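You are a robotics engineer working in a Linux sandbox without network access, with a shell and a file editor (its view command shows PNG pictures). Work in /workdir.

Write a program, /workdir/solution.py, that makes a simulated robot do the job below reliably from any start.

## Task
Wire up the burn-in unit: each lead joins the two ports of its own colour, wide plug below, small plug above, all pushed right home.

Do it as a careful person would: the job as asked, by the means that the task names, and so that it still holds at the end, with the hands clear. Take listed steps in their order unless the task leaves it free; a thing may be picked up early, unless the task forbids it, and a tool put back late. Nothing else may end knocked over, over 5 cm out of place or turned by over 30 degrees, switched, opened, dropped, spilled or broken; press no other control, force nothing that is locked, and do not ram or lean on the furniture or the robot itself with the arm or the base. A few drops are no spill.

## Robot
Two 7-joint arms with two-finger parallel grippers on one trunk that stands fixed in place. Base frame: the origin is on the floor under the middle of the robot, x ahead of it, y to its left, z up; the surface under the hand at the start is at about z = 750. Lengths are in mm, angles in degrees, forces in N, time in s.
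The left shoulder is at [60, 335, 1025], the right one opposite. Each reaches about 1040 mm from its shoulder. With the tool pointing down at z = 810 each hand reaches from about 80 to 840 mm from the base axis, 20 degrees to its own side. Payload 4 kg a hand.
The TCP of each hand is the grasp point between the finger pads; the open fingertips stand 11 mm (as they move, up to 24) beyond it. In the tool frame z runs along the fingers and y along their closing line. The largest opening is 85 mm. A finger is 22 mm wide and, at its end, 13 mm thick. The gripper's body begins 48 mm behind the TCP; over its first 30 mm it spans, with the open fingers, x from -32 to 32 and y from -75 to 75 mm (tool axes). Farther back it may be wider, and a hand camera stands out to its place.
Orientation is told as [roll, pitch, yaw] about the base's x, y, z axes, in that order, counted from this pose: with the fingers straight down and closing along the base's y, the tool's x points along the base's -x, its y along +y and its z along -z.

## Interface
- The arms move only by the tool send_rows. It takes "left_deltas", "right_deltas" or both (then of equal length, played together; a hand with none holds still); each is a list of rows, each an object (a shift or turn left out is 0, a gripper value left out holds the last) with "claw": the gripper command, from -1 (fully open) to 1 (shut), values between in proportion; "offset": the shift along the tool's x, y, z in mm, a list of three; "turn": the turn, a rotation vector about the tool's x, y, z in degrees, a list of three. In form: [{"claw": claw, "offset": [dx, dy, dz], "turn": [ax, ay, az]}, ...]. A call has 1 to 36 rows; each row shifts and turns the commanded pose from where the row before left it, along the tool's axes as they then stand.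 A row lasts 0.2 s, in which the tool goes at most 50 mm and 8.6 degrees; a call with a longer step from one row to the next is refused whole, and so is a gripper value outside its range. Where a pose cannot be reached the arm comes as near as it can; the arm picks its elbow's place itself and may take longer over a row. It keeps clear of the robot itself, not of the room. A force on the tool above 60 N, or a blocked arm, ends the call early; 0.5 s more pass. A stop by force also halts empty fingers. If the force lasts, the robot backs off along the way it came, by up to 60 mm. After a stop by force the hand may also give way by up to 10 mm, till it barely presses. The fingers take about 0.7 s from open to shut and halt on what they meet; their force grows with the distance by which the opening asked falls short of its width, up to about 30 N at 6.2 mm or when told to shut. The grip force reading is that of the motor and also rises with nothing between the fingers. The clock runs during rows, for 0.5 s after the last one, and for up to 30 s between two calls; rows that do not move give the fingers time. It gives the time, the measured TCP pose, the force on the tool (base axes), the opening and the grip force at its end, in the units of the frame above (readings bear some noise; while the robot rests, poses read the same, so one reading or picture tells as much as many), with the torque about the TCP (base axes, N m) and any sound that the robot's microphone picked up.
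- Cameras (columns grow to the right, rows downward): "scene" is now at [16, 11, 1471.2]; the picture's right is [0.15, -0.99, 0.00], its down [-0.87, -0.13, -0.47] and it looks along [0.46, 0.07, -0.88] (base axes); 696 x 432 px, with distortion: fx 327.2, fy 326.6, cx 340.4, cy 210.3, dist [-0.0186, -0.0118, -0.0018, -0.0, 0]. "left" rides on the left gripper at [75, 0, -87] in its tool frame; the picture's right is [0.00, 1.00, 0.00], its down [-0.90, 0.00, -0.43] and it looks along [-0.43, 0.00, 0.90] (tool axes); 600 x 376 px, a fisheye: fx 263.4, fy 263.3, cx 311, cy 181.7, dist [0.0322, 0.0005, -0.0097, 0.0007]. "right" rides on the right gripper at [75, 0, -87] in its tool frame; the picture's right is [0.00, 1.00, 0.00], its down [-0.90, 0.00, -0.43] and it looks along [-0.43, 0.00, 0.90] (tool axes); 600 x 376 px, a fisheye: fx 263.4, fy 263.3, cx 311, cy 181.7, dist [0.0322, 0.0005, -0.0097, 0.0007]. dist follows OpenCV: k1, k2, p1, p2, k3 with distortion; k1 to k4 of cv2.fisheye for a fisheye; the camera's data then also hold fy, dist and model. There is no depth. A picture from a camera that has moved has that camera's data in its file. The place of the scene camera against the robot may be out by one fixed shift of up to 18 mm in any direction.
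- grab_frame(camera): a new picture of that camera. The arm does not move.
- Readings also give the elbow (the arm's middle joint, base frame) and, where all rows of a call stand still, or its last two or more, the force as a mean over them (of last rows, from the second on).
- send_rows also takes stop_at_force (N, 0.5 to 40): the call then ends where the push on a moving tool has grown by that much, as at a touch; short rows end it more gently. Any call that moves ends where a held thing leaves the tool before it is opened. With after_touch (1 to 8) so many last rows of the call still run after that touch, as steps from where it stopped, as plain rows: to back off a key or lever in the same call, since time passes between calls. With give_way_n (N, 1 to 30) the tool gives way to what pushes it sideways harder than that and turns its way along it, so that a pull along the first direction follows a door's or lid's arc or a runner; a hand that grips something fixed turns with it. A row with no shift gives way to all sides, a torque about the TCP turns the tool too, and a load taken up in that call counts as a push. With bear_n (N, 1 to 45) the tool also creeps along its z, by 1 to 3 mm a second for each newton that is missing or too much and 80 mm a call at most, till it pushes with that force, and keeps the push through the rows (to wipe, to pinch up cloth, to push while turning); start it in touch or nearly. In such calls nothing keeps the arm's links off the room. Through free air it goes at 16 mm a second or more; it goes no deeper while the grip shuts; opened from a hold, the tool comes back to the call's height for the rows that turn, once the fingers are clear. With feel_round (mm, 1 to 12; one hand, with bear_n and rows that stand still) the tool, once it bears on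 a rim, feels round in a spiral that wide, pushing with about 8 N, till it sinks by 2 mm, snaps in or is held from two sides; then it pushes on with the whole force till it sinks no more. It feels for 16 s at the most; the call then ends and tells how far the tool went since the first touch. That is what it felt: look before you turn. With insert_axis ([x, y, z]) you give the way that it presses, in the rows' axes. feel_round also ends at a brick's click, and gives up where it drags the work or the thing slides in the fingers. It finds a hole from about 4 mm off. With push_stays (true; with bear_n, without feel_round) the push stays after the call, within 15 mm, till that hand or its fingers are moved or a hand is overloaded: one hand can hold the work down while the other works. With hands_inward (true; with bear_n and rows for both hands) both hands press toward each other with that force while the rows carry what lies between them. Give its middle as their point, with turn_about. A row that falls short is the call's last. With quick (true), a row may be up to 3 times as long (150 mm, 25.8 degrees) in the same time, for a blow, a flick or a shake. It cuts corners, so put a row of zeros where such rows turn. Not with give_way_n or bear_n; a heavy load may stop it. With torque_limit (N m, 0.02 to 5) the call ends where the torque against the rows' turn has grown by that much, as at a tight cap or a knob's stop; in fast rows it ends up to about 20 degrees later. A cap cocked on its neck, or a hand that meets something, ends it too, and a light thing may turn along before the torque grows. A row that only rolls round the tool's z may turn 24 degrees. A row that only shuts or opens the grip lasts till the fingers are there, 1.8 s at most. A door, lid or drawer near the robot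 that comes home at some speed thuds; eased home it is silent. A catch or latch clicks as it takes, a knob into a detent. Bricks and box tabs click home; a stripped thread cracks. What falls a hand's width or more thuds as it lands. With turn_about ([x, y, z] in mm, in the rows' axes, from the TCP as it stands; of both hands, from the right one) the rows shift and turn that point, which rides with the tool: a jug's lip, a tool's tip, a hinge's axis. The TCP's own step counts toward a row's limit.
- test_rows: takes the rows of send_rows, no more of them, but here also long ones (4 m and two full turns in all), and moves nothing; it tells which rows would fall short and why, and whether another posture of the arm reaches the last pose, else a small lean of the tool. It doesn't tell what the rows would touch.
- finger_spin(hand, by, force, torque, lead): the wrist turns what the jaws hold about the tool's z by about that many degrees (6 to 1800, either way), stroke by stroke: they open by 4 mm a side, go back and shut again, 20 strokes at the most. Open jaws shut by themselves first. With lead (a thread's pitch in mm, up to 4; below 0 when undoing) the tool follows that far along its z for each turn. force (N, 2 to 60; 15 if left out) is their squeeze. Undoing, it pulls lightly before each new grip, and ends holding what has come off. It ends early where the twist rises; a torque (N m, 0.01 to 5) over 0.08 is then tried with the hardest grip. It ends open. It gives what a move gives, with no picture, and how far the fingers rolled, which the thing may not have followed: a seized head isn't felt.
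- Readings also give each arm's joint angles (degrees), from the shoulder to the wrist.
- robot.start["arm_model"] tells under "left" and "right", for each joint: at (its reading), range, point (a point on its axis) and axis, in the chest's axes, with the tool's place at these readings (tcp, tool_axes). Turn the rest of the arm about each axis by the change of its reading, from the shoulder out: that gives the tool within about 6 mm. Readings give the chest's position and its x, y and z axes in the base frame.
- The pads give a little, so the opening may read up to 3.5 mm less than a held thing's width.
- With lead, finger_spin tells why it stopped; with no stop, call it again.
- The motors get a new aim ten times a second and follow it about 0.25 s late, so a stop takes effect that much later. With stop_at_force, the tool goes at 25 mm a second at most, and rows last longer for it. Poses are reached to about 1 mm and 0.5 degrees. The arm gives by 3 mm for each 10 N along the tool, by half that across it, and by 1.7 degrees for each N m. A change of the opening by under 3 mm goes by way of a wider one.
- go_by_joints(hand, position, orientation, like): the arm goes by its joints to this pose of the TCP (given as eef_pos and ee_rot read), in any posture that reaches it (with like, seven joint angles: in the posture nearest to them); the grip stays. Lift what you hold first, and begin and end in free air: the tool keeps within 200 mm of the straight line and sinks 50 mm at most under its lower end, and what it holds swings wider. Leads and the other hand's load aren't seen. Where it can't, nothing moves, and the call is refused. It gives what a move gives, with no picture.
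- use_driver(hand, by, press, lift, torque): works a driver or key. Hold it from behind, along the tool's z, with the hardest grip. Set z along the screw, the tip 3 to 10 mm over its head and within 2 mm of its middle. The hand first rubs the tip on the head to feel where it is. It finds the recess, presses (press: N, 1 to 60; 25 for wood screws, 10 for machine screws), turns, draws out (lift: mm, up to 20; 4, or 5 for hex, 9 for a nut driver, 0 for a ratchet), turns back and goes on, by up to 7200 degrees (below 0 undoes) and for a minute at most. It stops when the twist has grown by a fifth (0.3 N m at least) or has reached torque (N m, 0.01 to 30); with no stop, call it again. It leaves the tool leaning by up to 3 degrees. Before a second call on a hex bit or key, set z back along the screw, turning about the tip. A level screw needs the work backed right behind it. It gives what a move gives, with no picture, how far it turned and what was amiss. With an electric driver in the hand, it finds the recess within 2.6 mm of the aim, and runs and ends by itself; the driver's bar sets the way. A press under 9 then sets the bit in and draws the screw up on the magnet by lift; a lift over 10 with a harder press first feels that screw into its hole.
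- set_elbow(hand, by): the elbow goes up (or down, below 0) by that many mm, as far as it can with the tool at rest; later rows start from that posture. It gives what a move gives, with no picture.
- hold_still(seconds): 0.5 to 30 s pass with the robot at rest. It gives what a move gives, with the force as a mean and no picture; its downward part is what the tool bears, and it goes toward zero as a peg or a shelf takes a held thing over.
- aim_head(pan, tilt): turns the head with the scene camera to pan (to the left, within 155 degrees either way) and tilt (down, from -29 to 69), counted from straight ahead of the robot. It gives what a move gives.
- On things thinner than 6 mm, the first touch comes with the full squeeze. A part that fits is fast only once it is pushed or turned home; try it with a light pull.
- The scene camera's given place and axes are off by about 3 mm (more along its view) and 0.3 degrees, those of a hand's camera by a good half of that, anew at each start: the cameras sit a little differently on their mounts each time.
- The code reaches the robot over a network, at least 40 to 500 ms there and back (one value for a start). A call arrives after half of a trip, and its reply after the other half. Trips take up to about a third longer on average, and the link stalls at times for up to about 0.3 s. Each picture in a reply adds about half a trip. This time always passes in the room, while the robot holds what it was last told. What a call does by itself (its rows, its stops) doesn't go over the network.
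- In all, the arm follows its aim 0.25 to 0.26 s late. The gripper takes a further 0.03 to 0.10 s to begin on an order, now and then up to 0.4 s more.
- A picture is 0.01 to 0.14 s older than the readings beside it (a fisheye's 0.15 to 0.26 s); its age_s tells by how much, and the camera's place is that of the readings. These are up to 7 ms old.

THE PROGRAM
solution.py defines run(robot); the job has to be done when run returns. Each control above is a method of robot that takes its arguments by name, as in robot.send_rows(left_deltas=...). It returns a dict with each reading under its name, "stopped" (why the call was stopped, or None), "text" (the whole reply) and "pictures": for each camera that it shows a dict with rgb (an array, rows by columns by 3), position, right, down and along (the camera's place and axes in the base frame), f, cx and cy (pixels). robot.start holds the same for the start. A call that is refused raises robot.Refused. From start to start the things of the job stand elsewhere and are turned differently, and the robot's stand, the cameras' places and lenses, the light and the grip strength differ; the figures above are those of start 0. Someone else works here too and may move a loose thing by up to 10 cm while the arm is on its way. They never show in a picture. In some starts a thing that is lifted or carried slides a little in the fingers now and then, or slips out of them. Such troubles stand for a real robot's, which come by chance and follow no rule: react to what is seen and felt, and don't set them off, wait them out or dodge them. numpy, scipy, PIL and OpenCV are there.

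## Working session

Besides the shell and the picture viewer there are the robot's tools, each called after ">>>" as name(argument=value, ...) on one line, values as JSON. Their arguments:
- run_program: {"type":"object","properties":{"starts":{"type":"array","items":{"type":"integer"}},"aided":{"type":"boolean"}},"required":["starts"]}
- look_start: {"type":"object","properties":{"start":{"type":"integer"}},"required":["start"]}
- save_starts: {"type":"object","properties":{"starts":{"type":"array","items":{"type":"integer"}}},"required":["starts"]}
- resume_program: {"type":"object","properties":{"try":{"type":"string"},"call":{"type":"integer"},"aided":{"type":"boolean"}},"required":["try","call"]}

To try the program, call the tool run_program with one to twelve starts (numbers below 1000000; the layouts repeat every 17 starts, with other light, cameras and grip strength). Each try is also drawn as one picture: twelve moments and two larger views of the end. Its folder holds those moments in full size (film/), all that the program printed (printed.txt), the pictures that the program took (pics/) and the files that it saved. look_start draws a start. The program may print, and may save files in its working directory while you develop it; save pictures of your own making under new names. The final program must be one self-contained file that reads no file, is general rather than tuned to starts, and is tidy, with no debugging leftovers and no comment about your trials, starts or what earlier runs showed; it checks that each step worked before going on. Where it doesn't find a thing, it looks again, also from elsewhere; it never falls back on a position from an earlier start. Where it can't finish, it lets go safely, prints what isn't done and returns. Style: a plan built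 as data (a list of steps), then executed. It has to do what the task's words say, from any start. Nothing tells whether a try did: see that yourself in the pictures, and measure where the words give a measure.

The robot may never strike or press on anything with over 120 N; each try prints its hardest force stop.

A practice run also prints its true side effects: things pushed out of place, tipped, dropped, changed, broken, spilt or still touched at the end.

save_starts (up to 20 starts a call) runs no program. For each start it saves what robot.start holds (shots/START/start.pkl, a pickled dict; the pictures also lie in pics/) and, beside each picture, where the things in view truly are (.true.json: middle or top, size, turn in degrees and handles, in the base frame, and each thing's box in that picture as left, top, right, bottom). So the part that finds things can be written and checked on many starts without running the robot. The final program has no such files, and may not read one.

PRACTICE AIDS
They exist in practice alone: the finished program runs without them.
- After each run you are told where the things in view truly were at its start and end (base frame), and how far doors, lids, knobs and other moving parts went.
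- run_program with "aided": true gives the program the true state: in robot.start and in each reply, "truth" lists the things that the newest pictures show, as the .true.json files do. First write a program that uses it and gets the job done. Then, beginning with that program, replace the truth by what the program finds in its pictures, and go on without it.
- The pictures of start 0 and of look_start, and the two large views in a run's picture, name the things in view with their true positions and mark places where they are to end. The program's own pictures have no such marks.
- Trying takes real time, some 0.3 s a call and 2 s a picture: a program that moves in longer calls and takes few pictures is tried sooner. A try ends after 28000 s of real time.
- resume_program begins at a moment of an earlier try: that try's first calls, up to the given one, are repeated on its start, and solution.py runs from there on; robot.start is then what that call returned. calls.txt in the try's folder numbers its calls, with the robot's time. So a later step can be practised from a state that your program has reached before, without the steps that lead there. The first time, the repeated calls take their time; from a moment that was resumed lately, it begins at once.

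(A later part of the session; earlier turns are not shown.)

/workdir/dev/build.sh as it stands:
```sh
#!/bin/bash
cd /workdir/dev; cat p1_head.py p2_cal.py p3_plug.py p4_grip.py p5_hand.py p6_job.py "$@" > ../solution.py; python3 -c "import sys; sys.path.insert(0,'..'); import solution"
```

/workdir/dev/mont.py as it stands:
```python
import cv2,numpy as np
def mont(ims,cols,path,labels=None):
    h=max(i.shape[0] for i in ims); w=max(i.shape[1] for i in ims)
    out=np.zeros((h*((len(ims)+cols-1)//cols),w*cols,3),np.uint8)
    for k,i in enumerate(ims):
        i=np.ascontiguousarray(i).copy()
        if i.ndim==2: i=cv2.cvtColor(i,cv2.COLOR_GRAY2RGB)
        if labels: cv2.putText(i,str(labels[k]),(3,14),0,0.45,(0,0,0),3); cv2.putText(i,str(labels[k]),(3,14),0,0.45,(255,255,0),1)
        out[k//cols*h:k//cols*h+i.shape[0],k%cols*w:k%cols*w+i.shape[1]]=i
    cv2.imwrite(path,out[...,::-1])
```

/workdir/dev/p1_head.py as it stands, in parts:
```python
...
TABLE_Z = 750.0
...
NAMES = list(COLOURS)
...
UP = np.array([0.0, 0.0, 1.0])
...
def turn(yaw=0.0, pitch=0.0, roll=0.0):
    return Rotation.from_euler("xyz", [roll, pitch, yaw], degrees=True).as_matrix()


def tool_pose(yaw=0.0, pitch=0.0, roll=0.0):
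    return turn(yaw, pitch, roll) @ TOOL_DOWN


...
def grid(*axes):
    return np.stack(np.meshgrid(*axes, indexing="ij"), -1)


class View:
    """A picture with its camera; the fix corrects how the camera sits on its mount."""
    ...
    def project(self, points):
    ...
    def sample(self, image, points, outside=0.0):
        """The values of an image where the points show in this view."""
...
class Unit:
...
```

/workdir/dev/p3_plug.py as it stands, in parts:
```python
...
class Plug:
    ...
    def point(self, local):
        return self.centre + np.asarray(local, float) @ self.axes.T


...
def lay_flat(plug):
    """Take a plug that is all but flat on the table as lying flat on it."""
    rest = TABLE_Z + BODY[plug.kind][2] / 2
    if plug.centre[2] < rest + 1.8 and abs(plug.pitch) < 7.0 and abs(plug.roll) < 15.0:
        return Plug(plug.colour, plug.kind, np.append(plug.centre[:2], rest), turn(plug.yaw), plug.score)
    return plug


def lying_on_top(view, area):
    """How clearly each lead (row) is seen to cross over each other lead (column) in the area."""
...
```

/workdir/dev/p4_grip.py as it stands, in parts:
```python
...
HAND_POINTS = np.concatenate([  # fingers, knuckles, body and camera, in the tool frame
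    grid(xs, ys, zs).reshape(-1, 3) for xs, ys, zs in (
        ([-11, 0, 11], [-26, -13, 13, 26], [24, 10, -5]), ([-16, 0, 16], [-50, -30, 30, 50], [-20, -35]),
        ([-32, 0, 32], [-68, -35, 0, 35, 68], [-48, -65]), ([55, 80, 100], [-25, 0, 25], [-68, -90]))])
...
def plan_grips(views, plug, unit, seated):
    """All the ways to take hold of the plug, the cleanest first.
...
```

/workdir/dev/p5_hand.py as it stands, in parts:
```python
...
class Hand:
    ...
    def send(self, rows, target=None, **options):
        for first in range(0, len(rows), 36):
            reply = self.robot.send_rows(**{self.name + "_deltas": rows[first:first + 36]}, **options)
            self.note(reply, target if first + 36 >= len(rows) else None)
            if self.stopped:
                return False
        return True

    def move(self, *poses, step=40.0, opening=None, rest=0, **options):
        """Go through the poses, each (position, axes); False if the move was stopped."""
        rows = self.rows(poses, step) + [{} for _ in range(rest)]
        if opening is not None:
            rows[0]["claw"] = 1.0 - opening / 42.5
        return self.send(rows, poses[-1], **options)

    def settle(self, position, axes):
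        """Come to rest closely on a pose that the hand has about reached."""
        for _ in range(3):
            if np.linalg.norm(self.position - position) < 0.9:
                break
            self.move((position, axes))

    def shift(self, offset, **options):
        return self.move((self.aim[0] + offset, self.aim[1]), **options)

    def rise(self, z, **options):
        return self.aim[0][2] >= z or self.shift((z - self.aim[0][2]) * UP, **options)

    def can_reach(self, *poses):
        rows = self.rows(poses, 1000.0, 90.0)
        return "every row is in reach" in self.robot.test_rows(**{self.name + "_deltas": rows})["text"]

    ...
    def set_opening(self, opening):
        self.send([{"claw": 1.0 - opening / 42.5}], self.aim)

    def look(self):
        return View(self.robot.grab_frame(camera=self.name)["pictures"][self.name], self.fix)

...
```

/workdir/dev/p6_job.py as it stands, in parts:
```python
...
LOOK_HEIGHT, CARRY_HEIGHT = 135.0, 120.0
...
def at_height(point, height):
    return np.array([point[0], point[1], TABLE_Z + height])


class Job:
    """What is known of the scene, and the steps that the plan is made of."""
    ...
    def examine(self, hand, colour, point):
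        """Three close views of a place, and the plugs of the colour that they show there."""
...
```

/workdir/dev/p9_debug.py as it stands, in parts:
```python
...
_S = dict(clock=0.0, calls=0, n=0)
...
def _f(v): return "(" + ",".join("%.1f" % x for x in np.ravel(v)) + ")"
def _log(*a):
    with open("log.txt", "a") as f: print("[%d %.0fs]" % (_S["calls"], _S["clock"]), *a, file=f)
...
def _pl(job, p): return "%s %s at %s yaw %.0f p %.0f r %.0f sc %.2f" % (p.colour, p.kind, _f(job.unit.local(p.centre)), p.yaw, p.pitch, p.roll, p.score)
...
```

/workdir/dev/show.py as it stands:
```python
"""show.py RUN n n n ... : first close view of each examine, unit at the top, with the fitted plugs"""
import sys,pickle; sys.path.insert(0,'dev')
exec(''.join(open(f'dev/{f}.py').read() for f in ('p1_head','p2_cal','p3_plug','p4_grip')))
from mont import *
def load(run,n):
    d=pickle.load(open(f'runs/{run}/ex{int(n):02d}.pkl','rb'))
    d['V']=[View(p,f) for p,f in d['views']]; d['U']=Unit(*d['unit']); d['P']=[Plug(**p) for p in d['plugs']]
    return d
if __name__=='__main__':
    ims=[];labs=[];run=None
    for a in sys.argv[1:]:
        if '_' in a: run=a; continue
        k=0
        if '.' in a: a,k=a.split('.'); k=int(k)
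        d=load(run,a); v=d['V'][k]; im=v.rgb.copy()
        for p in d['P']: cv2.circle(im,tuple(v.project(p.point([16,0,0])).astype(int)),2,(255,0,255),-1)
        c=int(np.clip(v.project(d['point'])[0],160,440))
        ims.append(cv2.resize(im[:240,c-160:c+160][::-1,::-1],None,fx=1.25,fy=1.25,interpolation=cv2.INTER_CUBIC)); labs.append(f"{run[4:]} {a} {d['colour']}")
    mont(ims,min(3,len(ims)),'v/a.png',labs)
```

View /workdir/runs/013_start0/film.png

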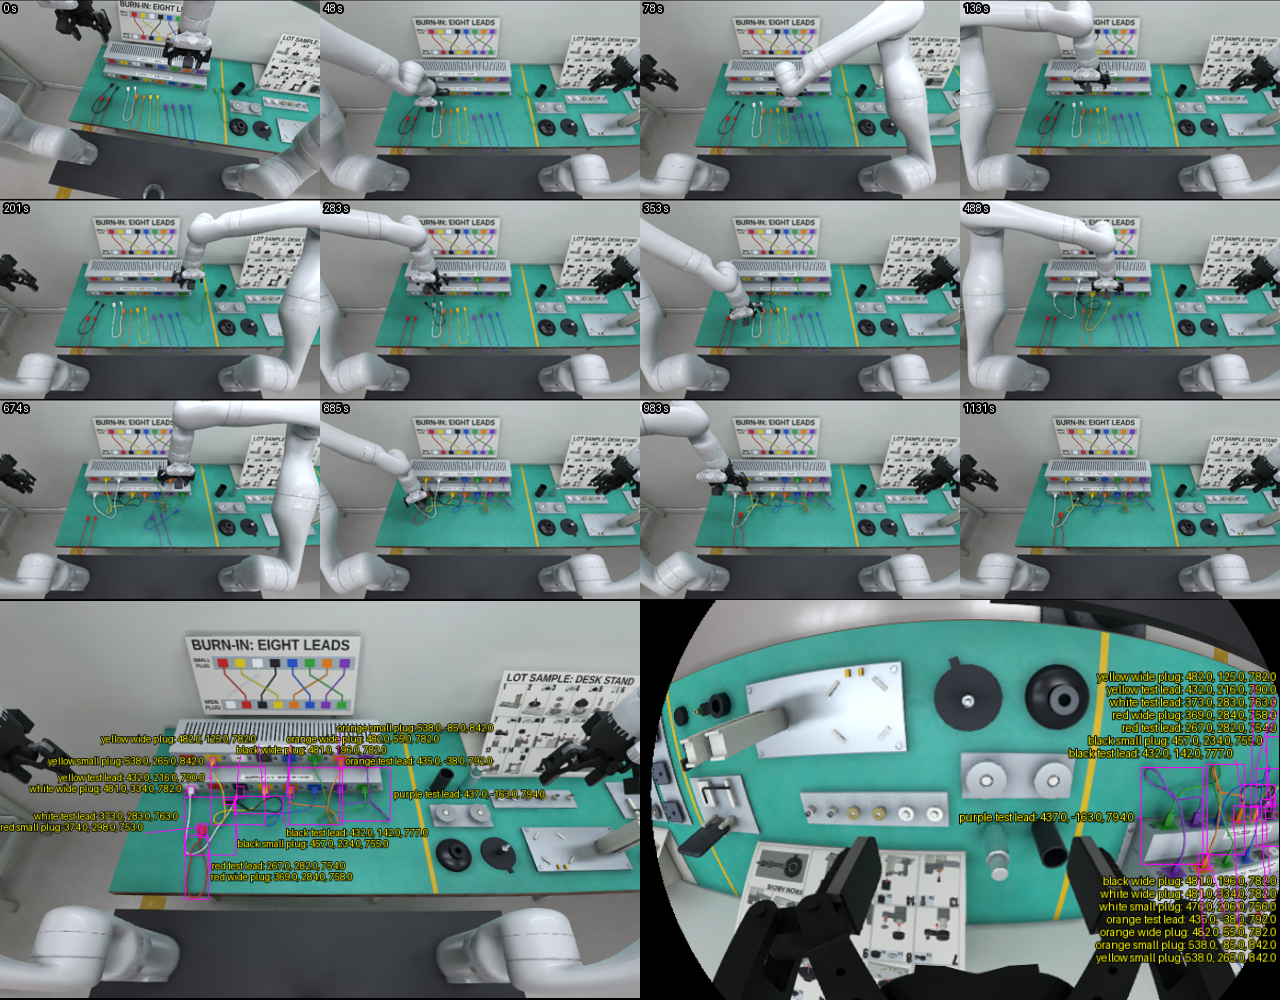

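```bash
cd /workdir; ls -l --time-style=full-iso runs/013_start0/solution.py runs/013_start0/ex01.pkl runs/013_start0/film.png runs/013_start16/film.png runs/013_start5/ex01.pkl runs/013_start5/film.png runs/013_start13/ex01.pkl runs/013_start13/film.png| cut -c30-; python3 dev/show.py 013_start0 7.2 8.2 16.2 013_start4 10.2 11.2 013_start13 7.2 013_start1 6.2 7.2 013_start16 2.2; sed -n '/^22[0-9] /p;/^23[0-5] /p' runs/013_start0/moves.txt
```

```text
840 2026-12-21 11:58:08.618193100 +0000 runs/013_start0/ex01.pkl
761 1970-01-01 00:00:00.000000000 +0000 runs/013_start0/film.png
539 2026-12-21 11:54:42.479983885 +0000 runs/013_start0/solution.py
840 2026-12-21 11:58:00.532120917 +0000 runs/013_start13/ex01.pkl
264 1970-01-01 00:00:00.000000000 +0000 runs/013_start13/film.png
466 1970-01-01 00:00:00.000000000 +0000 runs/013_start16/film.png
840 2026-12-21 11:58:18.976120917 +0000 runs/013_start5/ex01.pkl
555 1970-01-01 00:00:00.000000000 +0000 runs/013_start5/film.png
221 440 l (383.8,92.0,884.6) ypr (-0.2,0.1,0.1) miss (-0.5,0.7,-0.4) F (-0.4,0.2,0.0) w 85.0  
224 445 l (341.5,92.8,885.1) ypr (8.4,0.0,0.2) miss (1.3,0.9,0.1) F (-0.5,-0.2,-0.0) w 22.7  
225 446 l (340.5,90.9,797.2) ypr (7.8,0.3,0.0) miss (0.3,-1.0,-0.5) F (0.3,-0.3,-0.1) w 22.7  
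226 450 l (396.3,91.4,790.2) ypr (7.9,-0.2,-0.1) miss (-0.1,-0.4,0.5) F (0.2,-0.3,0.3) w 22.7  
227 452 l (396.6,91.5,777.5) ypr (8.4,-0.2,-0.1) miss (0.2,-0.3,-0.2) F (-0.4,0.4,0.1) w 22.7  
228 453 l (396.8,91.4,778.0) ypr (7.8,0.3,-0.1) miss (0.4,-0.4,0.3) F (0.3,0.1,0.8) w 22.7  
229 454 l (396.2,91.5,777.8) ypr (7.9,0.3,0.0) miss (-0.4,-0.1,-0.1) F (-0.1,0.0,0.1) w 16.1  
230 457 l (339.5,89.2,790.4) ypr (7.8,0.2,0.0) miss (-0.7,-0.3,0.6) F (0.6,0.7,-0.2) w 16.1  heard: pop
231 460 l (339.3,90.0,893.1) ypr (7.9,0.2,0.0) miss (-0.6,0.7,-0.6) F (2.9,2.2,-2.5) w 16.1  
232 462 l (450.3,89.1,893.6) ypr (0.0,0.4,0.1) miss (-0.7,-0.4,-0.1) F (0.2,-0.7,-0.8) w 16.1  
233 465 l (459.1,124.7,805.6) ypr (0.1,0.1,0.1) miss (0.1,0.2,-0.2) F (-0.3,-0.4,-0.1) w 16.1  
235 469 l (474.3,124.9,805.9) ypr (-0.2,1.1,0.1) miss (-24.7,0.5,0.1) F (-2.3,0.5,0.4) w 16.1 stopped in row 15 (left hand): heard: snap
```

View /workdir/v/a.png

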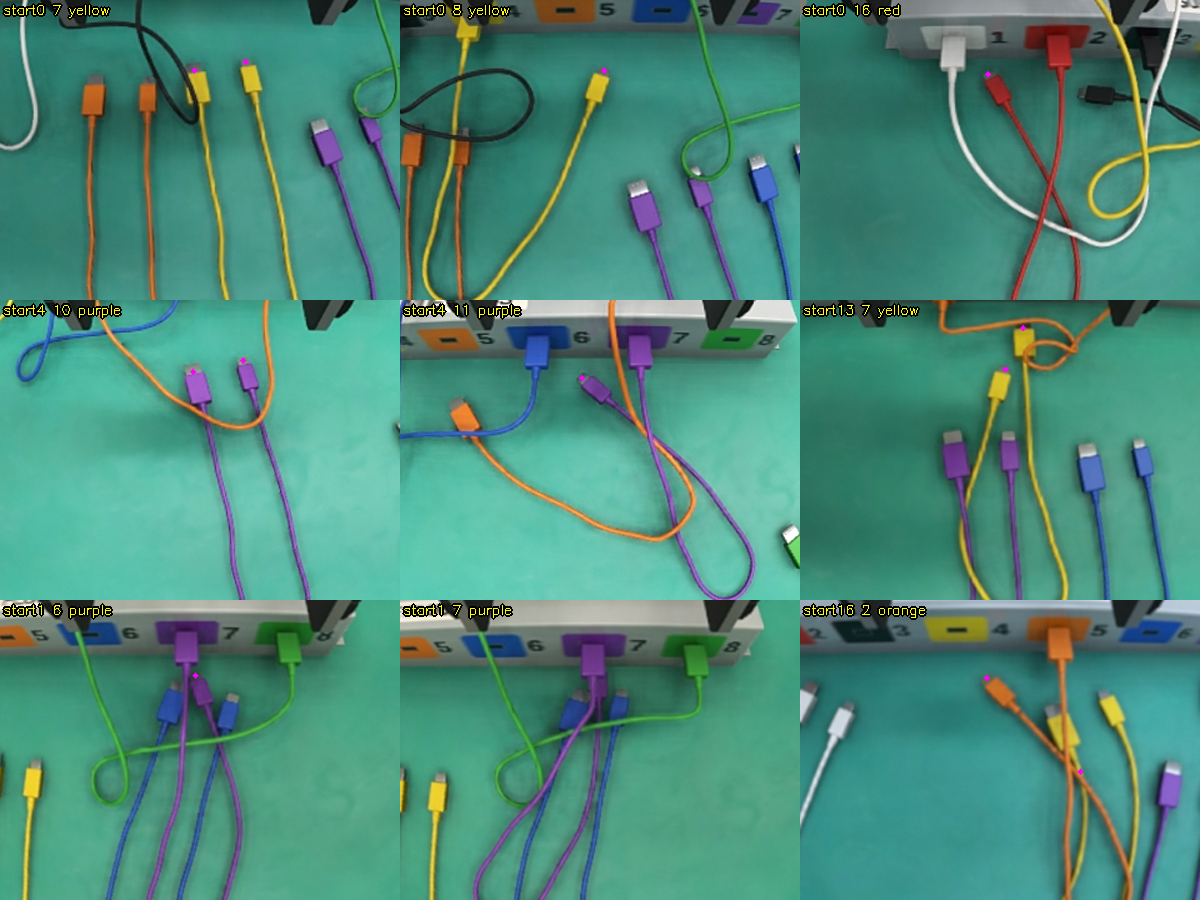

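```bash
cd /workdir; cat dev/mont.py dev/rect.py; cat > dev/t_ov.py <<'E'
import sys,pickle,glob; sys.path.insert(0,'dev')
exec(''.join(open(f'dev/{f}.py').read() for f in ('p1_head','p2_cal','p3_plug')))
from mont import *
def mosaic(files,xs=(80,-400),ys=(480,-480),step=1.5,h=3):
    loc=grid(np.arange(xs[0],xs[1],-step),np.arange(ys[0],ys[1],-step),[h])[:,:,0]
    best=np.full(loc.shape[:2],1e9); out=np.zeros(loc.shape,np.float32)
    for f in files:
        p,fix,o,yaw=pickle.load(open(f,'rb')); v=View(p,fix); U=Unit(o,yaw); P=U.point(loc)
        d=np.abs(P[...,1]-v.centre[1])+1e4*(v.sample(v.open_sight,P)<0.9)
        m=d<best; best[m]=d[m]; out[m]=v.sample(v.rgb,P)[m]
    return out.clip(0,255).astype(np.uint8)
if __name__=='__main__':
    ims=[mosaic(sorted(glob.glob(f'runs/{r}/ov*.pkl'))[:5]) for r in sys.argv[1:]]
    mont(ims,2,'v/a.png',sys.argv[1:])
E
python3 dev/t_ov.py 013_start0 013_start1 013_start4 013_start5 013_start13 013_start16
```

```text
import cv2,numpy as np
def mont(ims,cols,path,labels=None):
    h=max(i.shape[0] for i in ims); w=max(i.shape[1] for i in ims)
    out=np.zeros((h*((len(ims)+cols-1)//cols),w*cols,3),np.uint8)
    for k,i in enumerate(ims):
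        i=np.ascontiguousarray(i).copy()
        if i.ndim==2: i=cv2.cvtColor(i,cv2.COLOR_GRAY2RGB)
        if labels: cv2.putText(i,str(labels[k]),(3,14),0,0.45,(0,0,0),3); cv2.putText(i,str(labels[k]),(3,14),0,0.45,(255,255,0),1)
        out[k//cols*h:k//cols*h+i.shape[0],k%cols*w:k%cols*w+i.shape[1]]=i
    cv2.imwrite(path,out[...,::-1])
import sys; sys.path.insert(0,'dev')
from base import *; from mont import *
log=pickle.load(open('runs/003_start0/log.pkl','rb'))
pics=[g['pictures']['left'] for r,g in log]
def patch(pic,o,u,v,nu,nv,s):
    a=(np.arange(-nu,nu+1e-6,s)); b=(np.arange(-nv,nv+1e-6,s))
    P=np.array(o)+a[None,:,None]*np.array(u)+b[:,None,None]*np.array(v)
    uv=project(pic,P.reshape(-1,3)).reshape(len(b),len(a),2).astype(np.float32)
    im=cv2.remap(pic['rgb'],uv[...,0],uv[...,1],cv2.INTER_CUBIC)
    for k in range(0,im.shape[1],int(round(10/s))): im[::6,k]=255
    for k in range(0,im.shape[0],int(round(10/s))): im[k,::6]=255
    return im
ims=[patch(pics[5],[491,124,781],[0,-1,0],[0,0,-1],40,40,0.2),patch(pics[6],[547,-16,841],[0,-1,0],[0,0,-1],40,40,0.2),patch(pics[4],[547,124,841],[0,-1,0],[0,0,-1],40,40,0.2),
patch(pics[2],[404,94,758],[0,-1,0],[-1,0,0],40,40,0.2),patch(pics[2],[396,128,757],[0,-1,0],[-1,0,0],40,40,0.2),patch(pics[1],[435,209,758],[0,-1,0],[-1,0,0],40,40,0.2)]
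mont(ims,3,'v/a.png')
```

View /workdir/v/a.png

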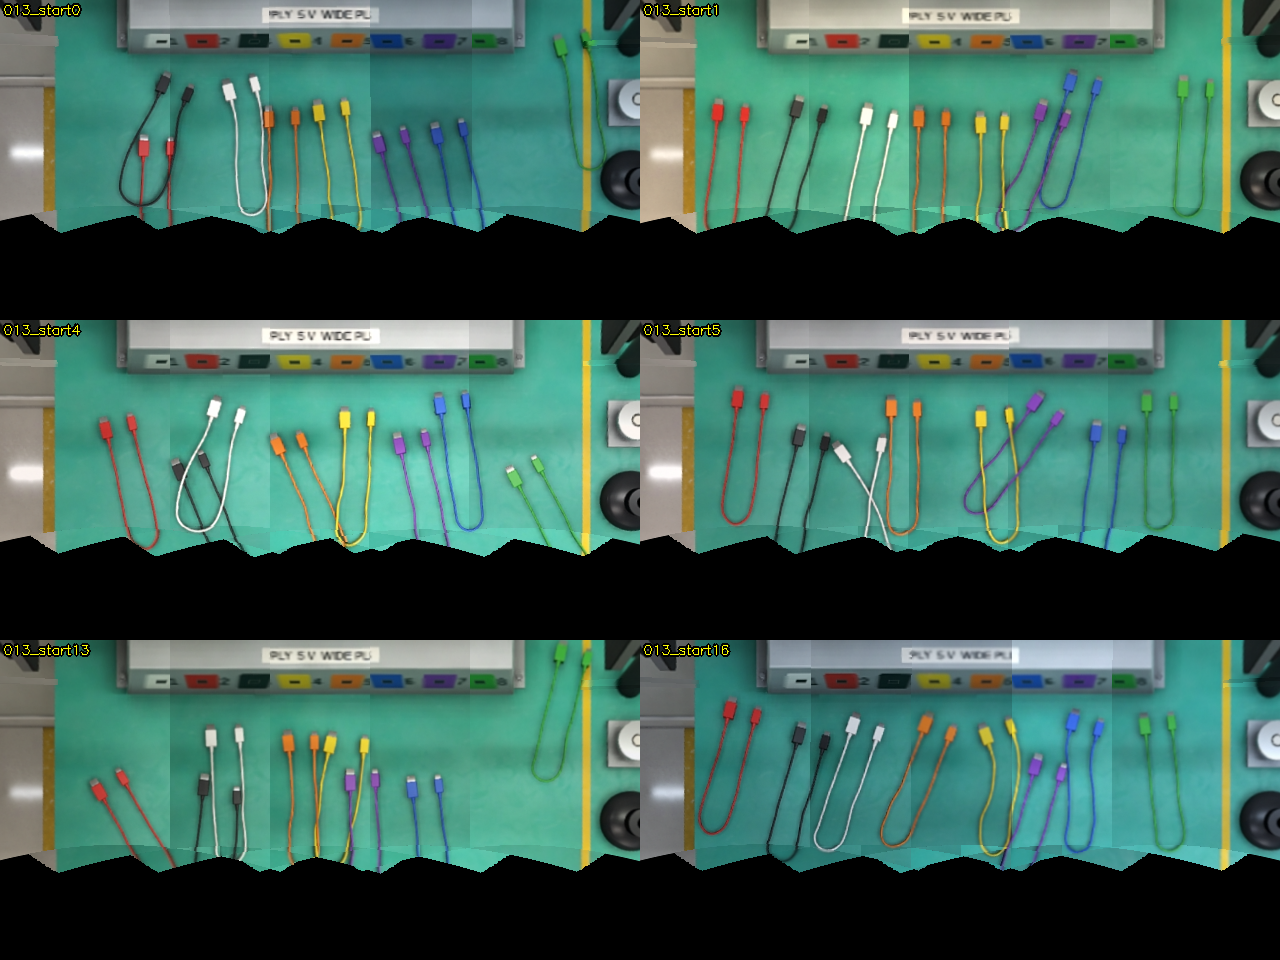

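```bash
cd /workdir; cat > dev/t_z.py <<'E'
import sys; sys.path.insert(0,'dev')
from show import *
ims=[];labs=[]
for n in (8,9,10,25,27,36):
    d=load('013_start13',n); p=d['P'][0]
    v=d['V'][2]; ims.append(cv2.resize(v.rgb[:240,140:460][::-1,::-1],(400,300),interpolation=cv2.INTER_CUBIC)); labs.append(n)
for n in (8,9,10,25,27,36):
    d=load('013_start13',n); p=[q for q in d['P'] if q.kind=='small'][0]; row=[]
    for v in d['V']:
        c=v.project(p.centre).astype(int); im=cv2.resize(v.rgb[c[1]-30:c[1]+30,c[0]-16:c[0]+17],None,fx=4,fy=4,interpolation=cv2.INTER_CUBIC)
        row.append(im[::-1,::-1])
    ims.append(np.hstack(row)); labs.append(f"{n} r{p.roll:.0f}")
mont(ims,3,'v/a.png',labs)
import pickle
ims=[]
for r in ('013_start0','013_start5'):
  for y in (210,70,-210):
    L=pickle.load(open(f'runs/{r}/insp{y}.pkl','rb')); ims.append(cv2.resize(L[0][0]['rgb'][:260,100:520][::-1,::-1],None,fx=1,fy=1))
mont(ims,3,'v/b.png')
E
python3 dev/t_z.py
```

```text
(no output)
```

View /workdir/v/a.png

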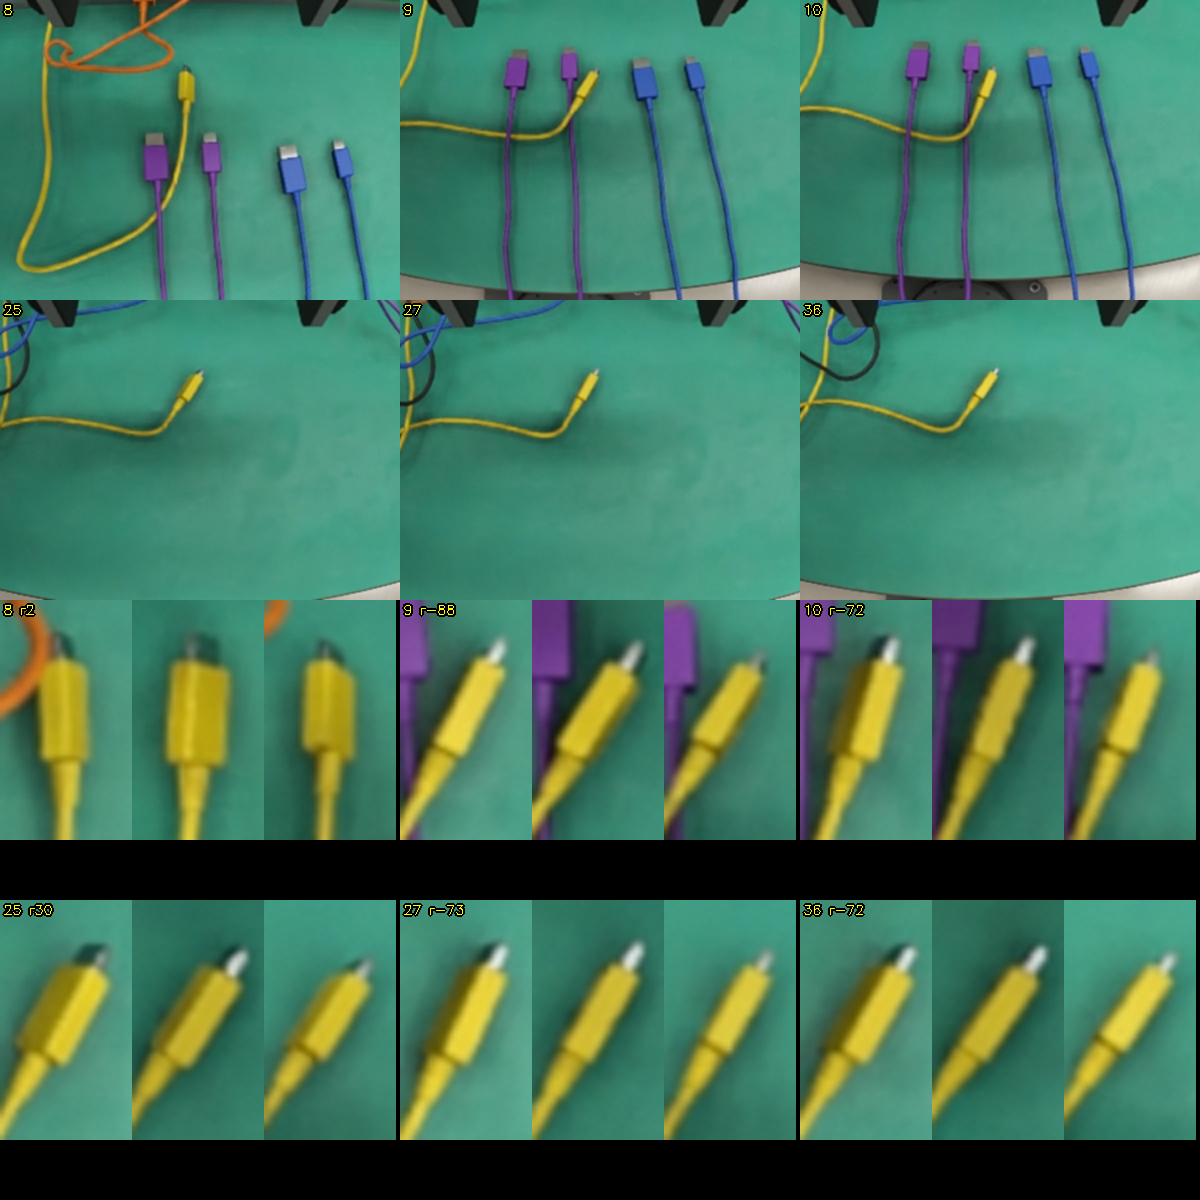

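View /workdir/v/b.png

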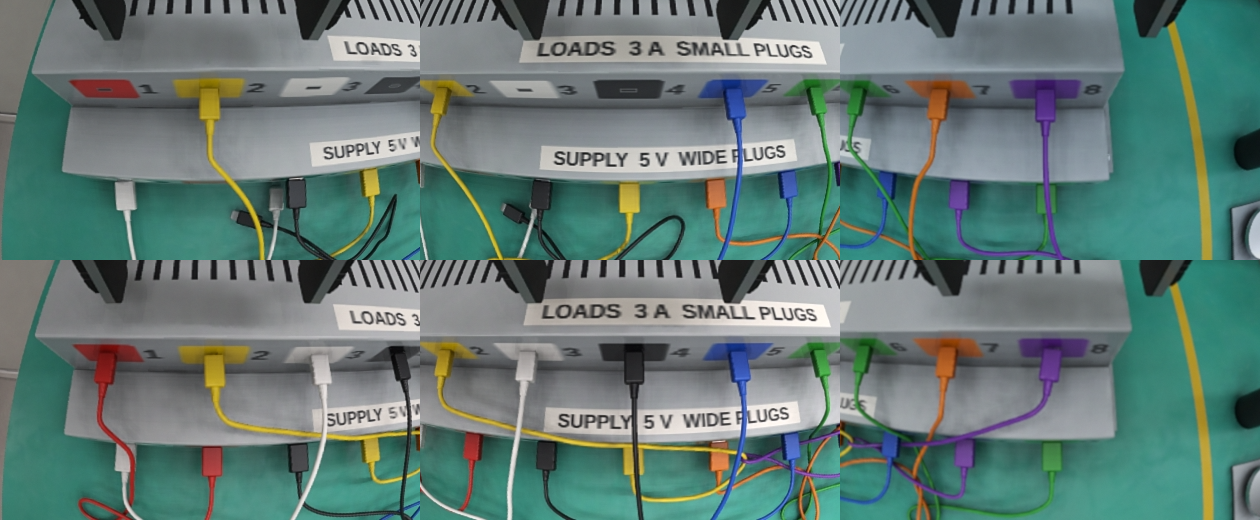

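```bash
cd /workdir; cat dev/x2.py; sed -n '222,227p' runs/013_start13/calls.txt | cut -c1-200; head -2 runs/013_start5/log.txt; cat > dev/x3.py <<'E'

def _resume(robot, run, n):
    d = _pickle.load(open(f"/workdir/runs/{run}/ex{n:02d}.pkl", "rb"))
    robot._r.start = robot.hold_still(seconds=0.5)
    job = Job(robot); job.unit = Unit(*d["unit"]); job.seated = d["seated"]
    import glob
    for f in glob.glob(f"/workdir/runs/{run}/ov*.pkl")[:40]:
        p, fix, _, _ = _pickle.load(open(f, "rb"))
    line = open(f"/workdir/runs/{run}/log.txt").readline().split()
    for h, t in zip(job.hands, line[6:8]): h.fix = np.array(eval(t))
    for h in job.hands:
        if np.abs(h.fix - d["views"][0][1]).max() < 0.06: h.fix = d["views"][0][1]
        h.parked = abs(h.position[1]) > 480
    return job, d

def _run(robot):
    job, d = _resume(robot, "013_start13", 8)
    hand = job.hands[0]; point = d["point"]
    for roll, yaw, at in ((-75, 0, (-150, -60)), (75, 0, (-150, -60)), (-75, 0, (-150, -60)), (0, -150, (-270, -20)), (75, -150, (-270, -20)), (-75, -90, (-200, -80)), (75, -90, (-200, -80)), (0, 0, (-150, -40)), (None, 0, 0)):
        views, plugs = job.examine(hand, "yellow", point)
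        plugs = [p for p in plugs if p.kind == "small"]
        if not plugs: _log("none"); break
        plug = lay_flat(max(plugs, key=lambda p: p.score)); _log("ex", _S["n"], _pl(job, plug))
        if roll is None: break
        grips = [g for g in plan_grips(views, plug, job.unit, job.seated) if g.purpose == "plug"]
        grip = grips[0]
        hand.move((at_height(grip.landing, LOOK_HEIGHT), grip.axes), opening=grip.opening, rest=2)
        hand.move((grip.landing + 12 * UP, grip.axes)); hand.settle(grip.landing + 12 * UP, grip.axes)
        hand.move((grip.landing, grip.axes), (grip.position, grip.axes), step=4.0, stop_at_force=6.0)
        hand.set_opening(0.0); w = hand.width
        spot = job.unit.point([*at, 0.0])
        spin = turn(yaw, 0.0, roll) @ turn(plug.yaw, plug.pitch).T
        axes = spin @ grip.axes
        position = spot + spin @ (grip.position - plug.centre)
        position[2] = TABLE_Z + 4.0 - (HAND_POINTS @ axes.T)[:, 2].min()
        flat = turn(yaw) @ turn(plug.yaw, plug.pitch).T @ grip.axes
        above = at_height(position, 70.0)
        hand.shift(15 * UP)
        ok = hand.can_reach((above, flat), (above, axes), (position, axes))
        _log("  w %.1f roll %d yaw %d reach %s z %.0f" % (w, roll, yaw, ok, position[2] - 750))
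        if ok:
            hand.move((above, flat), (above, axes), (position + 8 * UP, axes), step=10.0)
            hand.move((position, axes), step=4.0, stop_at_force=6.0); hand.look()
            point = spot
        else:
            hand.shift(-14 * UP)
        hand.set_opening(25.0); hand.shift(-30.0 * hand.axes[:, 2], step=12.0); hand.rise(TABLE_Z + LOOK_HEIGHT, step=20.0)
        hand.move((hand.position, flat))
    # pop force
    port = job.unit.port("yellow", "wide"); axes = tool_pose(job.unit.yaw)
    g = port - 14 * job.unit.inward + 21 * UP
    hand.move((at_height(g, 140), axes), opening=28.0, rest=2); hand.move((g + 10 * UP, axes)); hand.settle(g + 10 * UP, axes)
    hand.move((g, axes), step=3, stop_at_force=6.0); hand.set_opening(0.0)
    for i in range(14):
        hand.send([{"offset": [0.6, 0, 0]}, {}, {}, {}])
        _log("pull", _f(hand.position - g), _f(hand.force), hand.sounds[-12:], "w %.1f" % hand.width)
E
dev/build.sh p9_debug.py x3.py
```

```text
def _run(robot):
    job=Job(robot)
    for h in job.hands:
        h.park()
        try:
            r=robot.go_by_joints(hand=h.name,position=[340.,490.*h.side,1040.],orientation=[0,0,0],like=[-35,42,-70,105,-135,-65,-60]); h.note(r)
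            _log(h.name,_f(h.position),_f(r[h.name+"_joint angles"]), r["text"][:200].replace("\n","|") if h.side>0 else "")
        except robot.Refused as e: _log("refused",str(e)[:300])
    for h in job.hands:
        for x,y in ((400,400),(450,150),(450,0),(600,0),(600,-80),(450,-150)):
            s=""
            for yaw in range(-180,181,30):
                p=np.array([x,y*h.side,885.])
                s+="#" if h.can_reach((p+95*UP,tool_pose(0)),(p,tool_pose(yaw/2)),(p,tool_pose(yaw)),(p-110*UP,tool_pose(yaw))) else "."
            _log(h.name,x,y*h.side,s)
222 406.8 s send_rows
223 406.9 s grab_frame
224 408.4 s send_rows
225 408.6 s grab_frame
226 411.9 s test_rows
227 413.3 s send_rows
[33 78s] unit True (540.4,40.5,750.0) 0.18 (2.7,2.0,-0.9,-0.1,0.1,-0.1) (2.4,-1.6,2.4,0.0,0.0,-0.1) wrbyobpgrywbbgop
[54 141s] order ['green', 'orange', 'yellow', 'purple', 'blue', 'black', 'red', 'white']
```

>>> resume_program(try="013_start13", call=225)

```text
start 13: the program ran to its end; ended at 668 s after 186 calls; force stops 0; side effects: none; picture: runs/014_start13/film.png
truly, at the start (base frame, mm): red test lead middle [309.0, 301.0, 752.0]; red wide plug middle [396.0, 373.0, 754.0], turned -61.0 degrees; red small plug middle [416.0, 338.0, 753.0], turned -61.0 degrees; black test lead middle [285.0, 203.0, 752.0]; black wide plug middle [403.0, 215.0, 754.0], turned -96.0 degrees; black small plug middle [387.0, 166.0, 754.0], turned -89.0 degrees; white test lead middle [367.0, 178.0, 752.0]; white wide plug middle [477.0, 205.0, 754.0], turned -88.0 degrees; white small plug middle [480.0, 163.0, 753.0], turned -85.0 degrees; orange test lead middle [358.0, 65.0, 753.0]; orange wide plug middle [469.0, 88.0, 754.0], turned -84.0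 degrees; orange small plug middle [470.0, 49.0, 753.0], turned -90.0 degrees; yellow test lead middle [356.0, 16.0, 753.0]; yellow wide plug middle [467.0, 25.0, 754.0], turned -103.0 degrees; yellow small plug middle [465.0, -25.0, 753.0], turned -95.0 degrees; purple test lead middle [301.0, -27.0, 753.0]
truly, at the end (base frame, mm): red test lead middle [309.0, 301.0, 752.0]; red wide plug middle [396.0, 373.0, 754.0], turned -61.0 degrees; red small plug middle [416.0, 338.0, 753.0], turned -61.0 degrees; black test lead middle [285.0, 203.0, 752.0]; black wide plug middle [403.0, 215.0, 754.0], turned -96.0 degrees; black small plug middle [387.0, 166.0, 754.0], turned -89.0 degrees; white test lead middle [367.0, 178.0, 752.0]; white wide plug middle [477.0, 205.0, 754.0], turned -88.0 degrees; white small plug middle [480.0, 163.0, 753.0], turned -85.0 degrees; orange test lead middle [522.0, -76.0, 782.0]; orange wide plug middle [532.0, 5.0, 782.0], turned -90.0 degrees; orange small plug middle [585.0, -136.0, 842.0], turned -84.0 degrees; yellow test lead middle [314.0, -38.0, 755.0]; yellow wide plug middle [445.0, -55.0, 754.0], turned 87.0 degrees; yellow small plug middle [380.0, -5.0, 757.0], turned 61.0 degrees; purple test lead middle [293.0, -47.0, 752.0]
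```

```bash
cd /workdir; cat runs/014_start13/log.txt; ls runs/014_start13/pics | head -50 | tr '\n' ' '; python3 dev/show.py 014_start13 1.2 2.2 3.2 4.2 5.2 6.2 7.2 8.2 9.2
```

```text
[7 414s] ex 1 yellow small at (-77.8,-76.0,3.2) yaw -13 p 0 r 0 sc 0.87
[14 423s]   w 12.3 roll -75 yaw 0 reach True z 57
[27 444s] ex 2 yellow small at (-130.2,-39.8,3.2) yaw 8 p -0 r 0 sc 0.88
[35 453s]   w 12.5 roll 75 yaw 0 reach False z 57
[46 464s] ex 3 yellow small at (-130.5,-38.2,3.2) yaw 7 p -0 r 0 sc 0.88
[53 473s]   w 12.4 roll -75 yaw 0 reach True z 57
[66 490s] ex 4 yellow small at (-129.9,-65.6,3.2) yaw -7 p 0 r 0 sc 0.86
[75 503s]   w 12.1 roll 0 yaw -150 reach True z 28
[88 523s] ex 5 yellow small at (-255.4,-33.8,7.9) yaw -139 p 2 r -26 sc 0.82
[97 537s]   w 0.0 roll 75 yaw -150 reach False z 58
[108 552s] ex 6 yellow small at (-249.7,-38.0,6.4) yaw -133 p 2 r -22 sc 0.82
[117 566s]   w 13.4 roll -75 yaw -90 reach False z 58
[128 580s] ex 7 yellow small at (-249.7,-37.3,6.9) yaw -134 p 3 r -24 sc 0.81
[135 594s]   w 7.9 roll 75 yaw -90 reach False z 58
[146 608s] ex 8 yellow small at (-250.9,-34.9,7.4) yaw -138 p 3 r -25 sc 0.80
[154 622s]   w 8.0 roll 0 yaw 0 reach True z 28
[167 638s] ex 9 yellow small at (-162.7,-42.9,8.2) yaw -29 p 2 r 33 sc 0.81
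[173 649s] pull (-0.6,-0.3,-1.6) (-0.1,0.0,-0.1)  w 0.2
[174 651s] pull (-0.6,-0.3,-1.6) (0.1,0.3,-0.1)  w 0.2
[175 652s] pull (-1.5,-0.1,-1.4) (0.1,0.5,0.2)  w 0.2
[176 654s] pull (-1.5,-0.1,-1.5) (0.1,-0.1,-0.2)  w 0.2
[177 655s] pull (-2.4,-0.1,-1.6) (0.2,-0.0,0.2)  w 0.2
[178 657s] pull (-3.5,-0.2,-0.6) (0.1,0.2,-0.3)  w 0.2
[179 658s] pull (-4.8,-0.2,-1.5) (-0.2,0.1,-0.1)  w 0.2
[180 660s] pull (-5.7,-0.6,-0.6) (0.2,0.1,0.0)  w 0.2
[181 661s] pull (-5.5,-0.3,-1.7) (0.0,-0.1,0.0)  w 0.2
[182 662s] pull (-5.5,-0.4,-1.6) (0.1,0.1,-0.3)  w 0.2
[183 664s] pull (-6.6,-0.5,-0.5) (0.2,0.0,0.1)  w 0.2
[184 665s] pull (-6.5,-1.3,-1.5) (0.0,-0.1,-0.0)  w 0.2
[185 667s] pull (-7.4,-1.3,-1.5) (0.1,0.1,-0.1)  w 0.2
[186 668s] pull (-8.0,-0.6,-1.7) (-0.3,-0.2,0.1)  w 0.2
260_left.json 260_left.png 263_left.json 263_left.png 265_left.json 265_left.png 267_left.json 267_left.png 278_left.json 278_left.png 284_left.json 284_left.png 286_left.json 286_left.png 288_left.json 288_left.png 304_left.json 304_left.png 306_left.json 306_left.png 308_left.json 308_left.png 319_left.json 319_left.png 325_left.json 325_left.png 327_left.json 327_left.png 329_left.json 329_left.png 342_left.json 342_left.png 348_left.json 348_left.png 350_left.json 350_left.png 352_left.json 352_left.png 369_left.json 369_left.png 371_left.json 371_left.png 373_left.json 373_left.png 390_left.json 390_left.png 392_left.json 392_left.png 394_left.json 394_left.png 
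```

View /workdir/v/a.png

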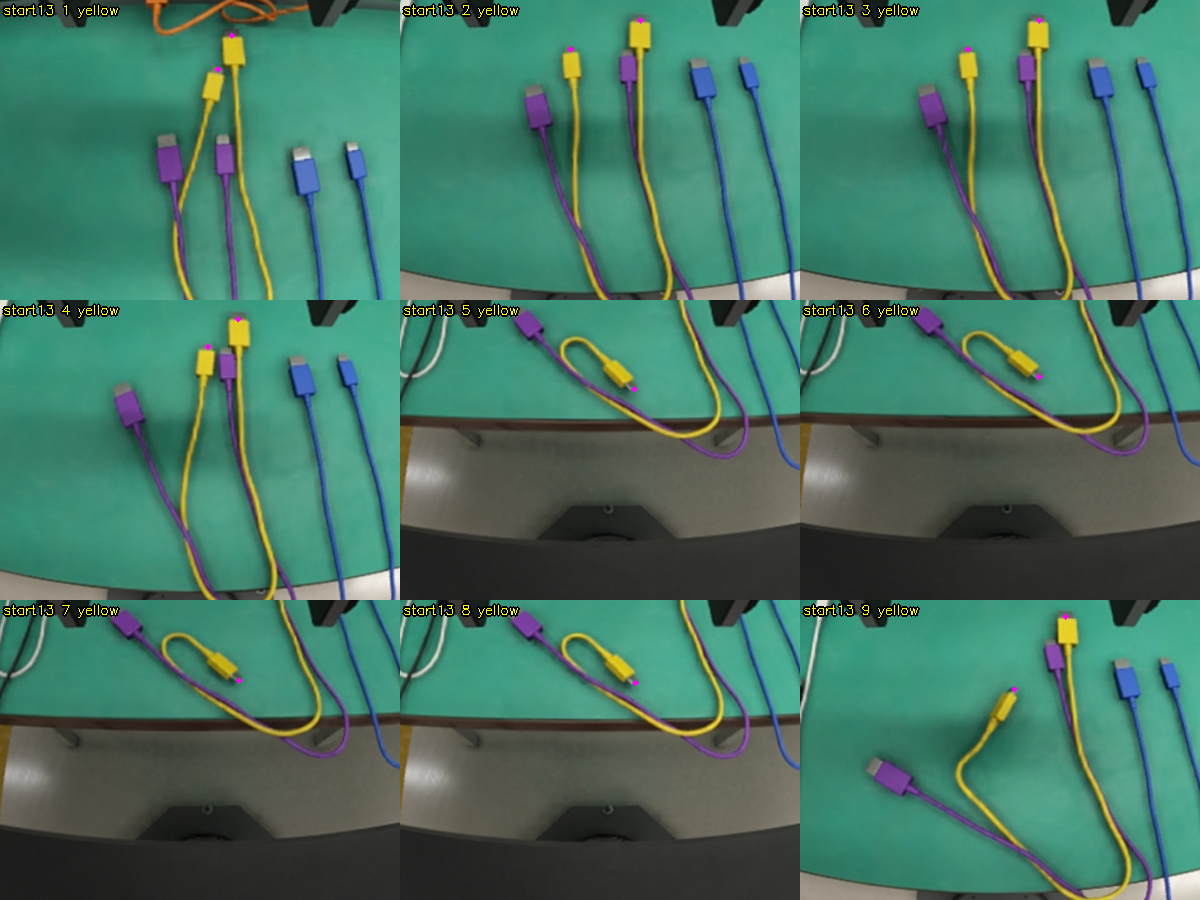

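```bash
cd /workdir; cat > dev/t_lay2.py <<'E'
import sys; sys.path.insert(0,'dev')
from t_ov import *
ims=[]
for r in sys.argv[1:]:
    fs=sorted(glob.glob(f'runs/{r}/ov*.pkl'))[:5]; T=np.zeros((8,8))
    for f,y in zip(fs,(-300,-150,0,150,300)):
        p,fix,o,yaw=pickle.load(open(f,'rb')); v=View(p,fix); U=Unit(o,yaw)
        T+=lying_on_top(v,U.point(grid(np.arange(-240,-10,1.),np.arange(y-95,y+95,1.),[3.0])[:,:,0]))
    print(r,[(NAMES[i],NAMES[j],int(T[i,j]),int(T[j,i])) for i in range(8) for j in range(8) if T[i,j]>T[j,i]])
    ims.append(mosaic(fs,(-20,-250),(330,-270),0.75))
mont(ims,2,'v/a.png',sys.argv[1:])
E
python3 dev/t_lay2.py 013_start0 013_start1 013_start4 013_start5 013_start13 013_start16
```

```text
013_start0 [('green', 'yellow', 3, 0), ('black', 'red', 30, 23), ('black', 'orange', 12, 0)]
013_start1 [('green', 'yellow', 1, 0), ('purple', 'blue', 4, 0), ('black', 'red', 9, 0), ('black', 'orange', 2, 0), ('black', 'purple', 2, 0)]
013_start4 [('yellow', 'orange', 8, 0), ('green', 'yellow', 2, 0), ('white', 'black', 32, 4), ('black', 'red', 9, 0)]
013_start5 [('yellow', 'purple', 6, 2), ('black', 'red', 3, 0)]
013_start13 [('green', 'yellow', 5, 0), ('black', 'red', 4, 0), ('black', 'orange', 2, 0), ('black', 'white', 6, 0)]
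013_start16 [('black', 'red', 5, 0), ('black', 'white', 1, 0)]
```

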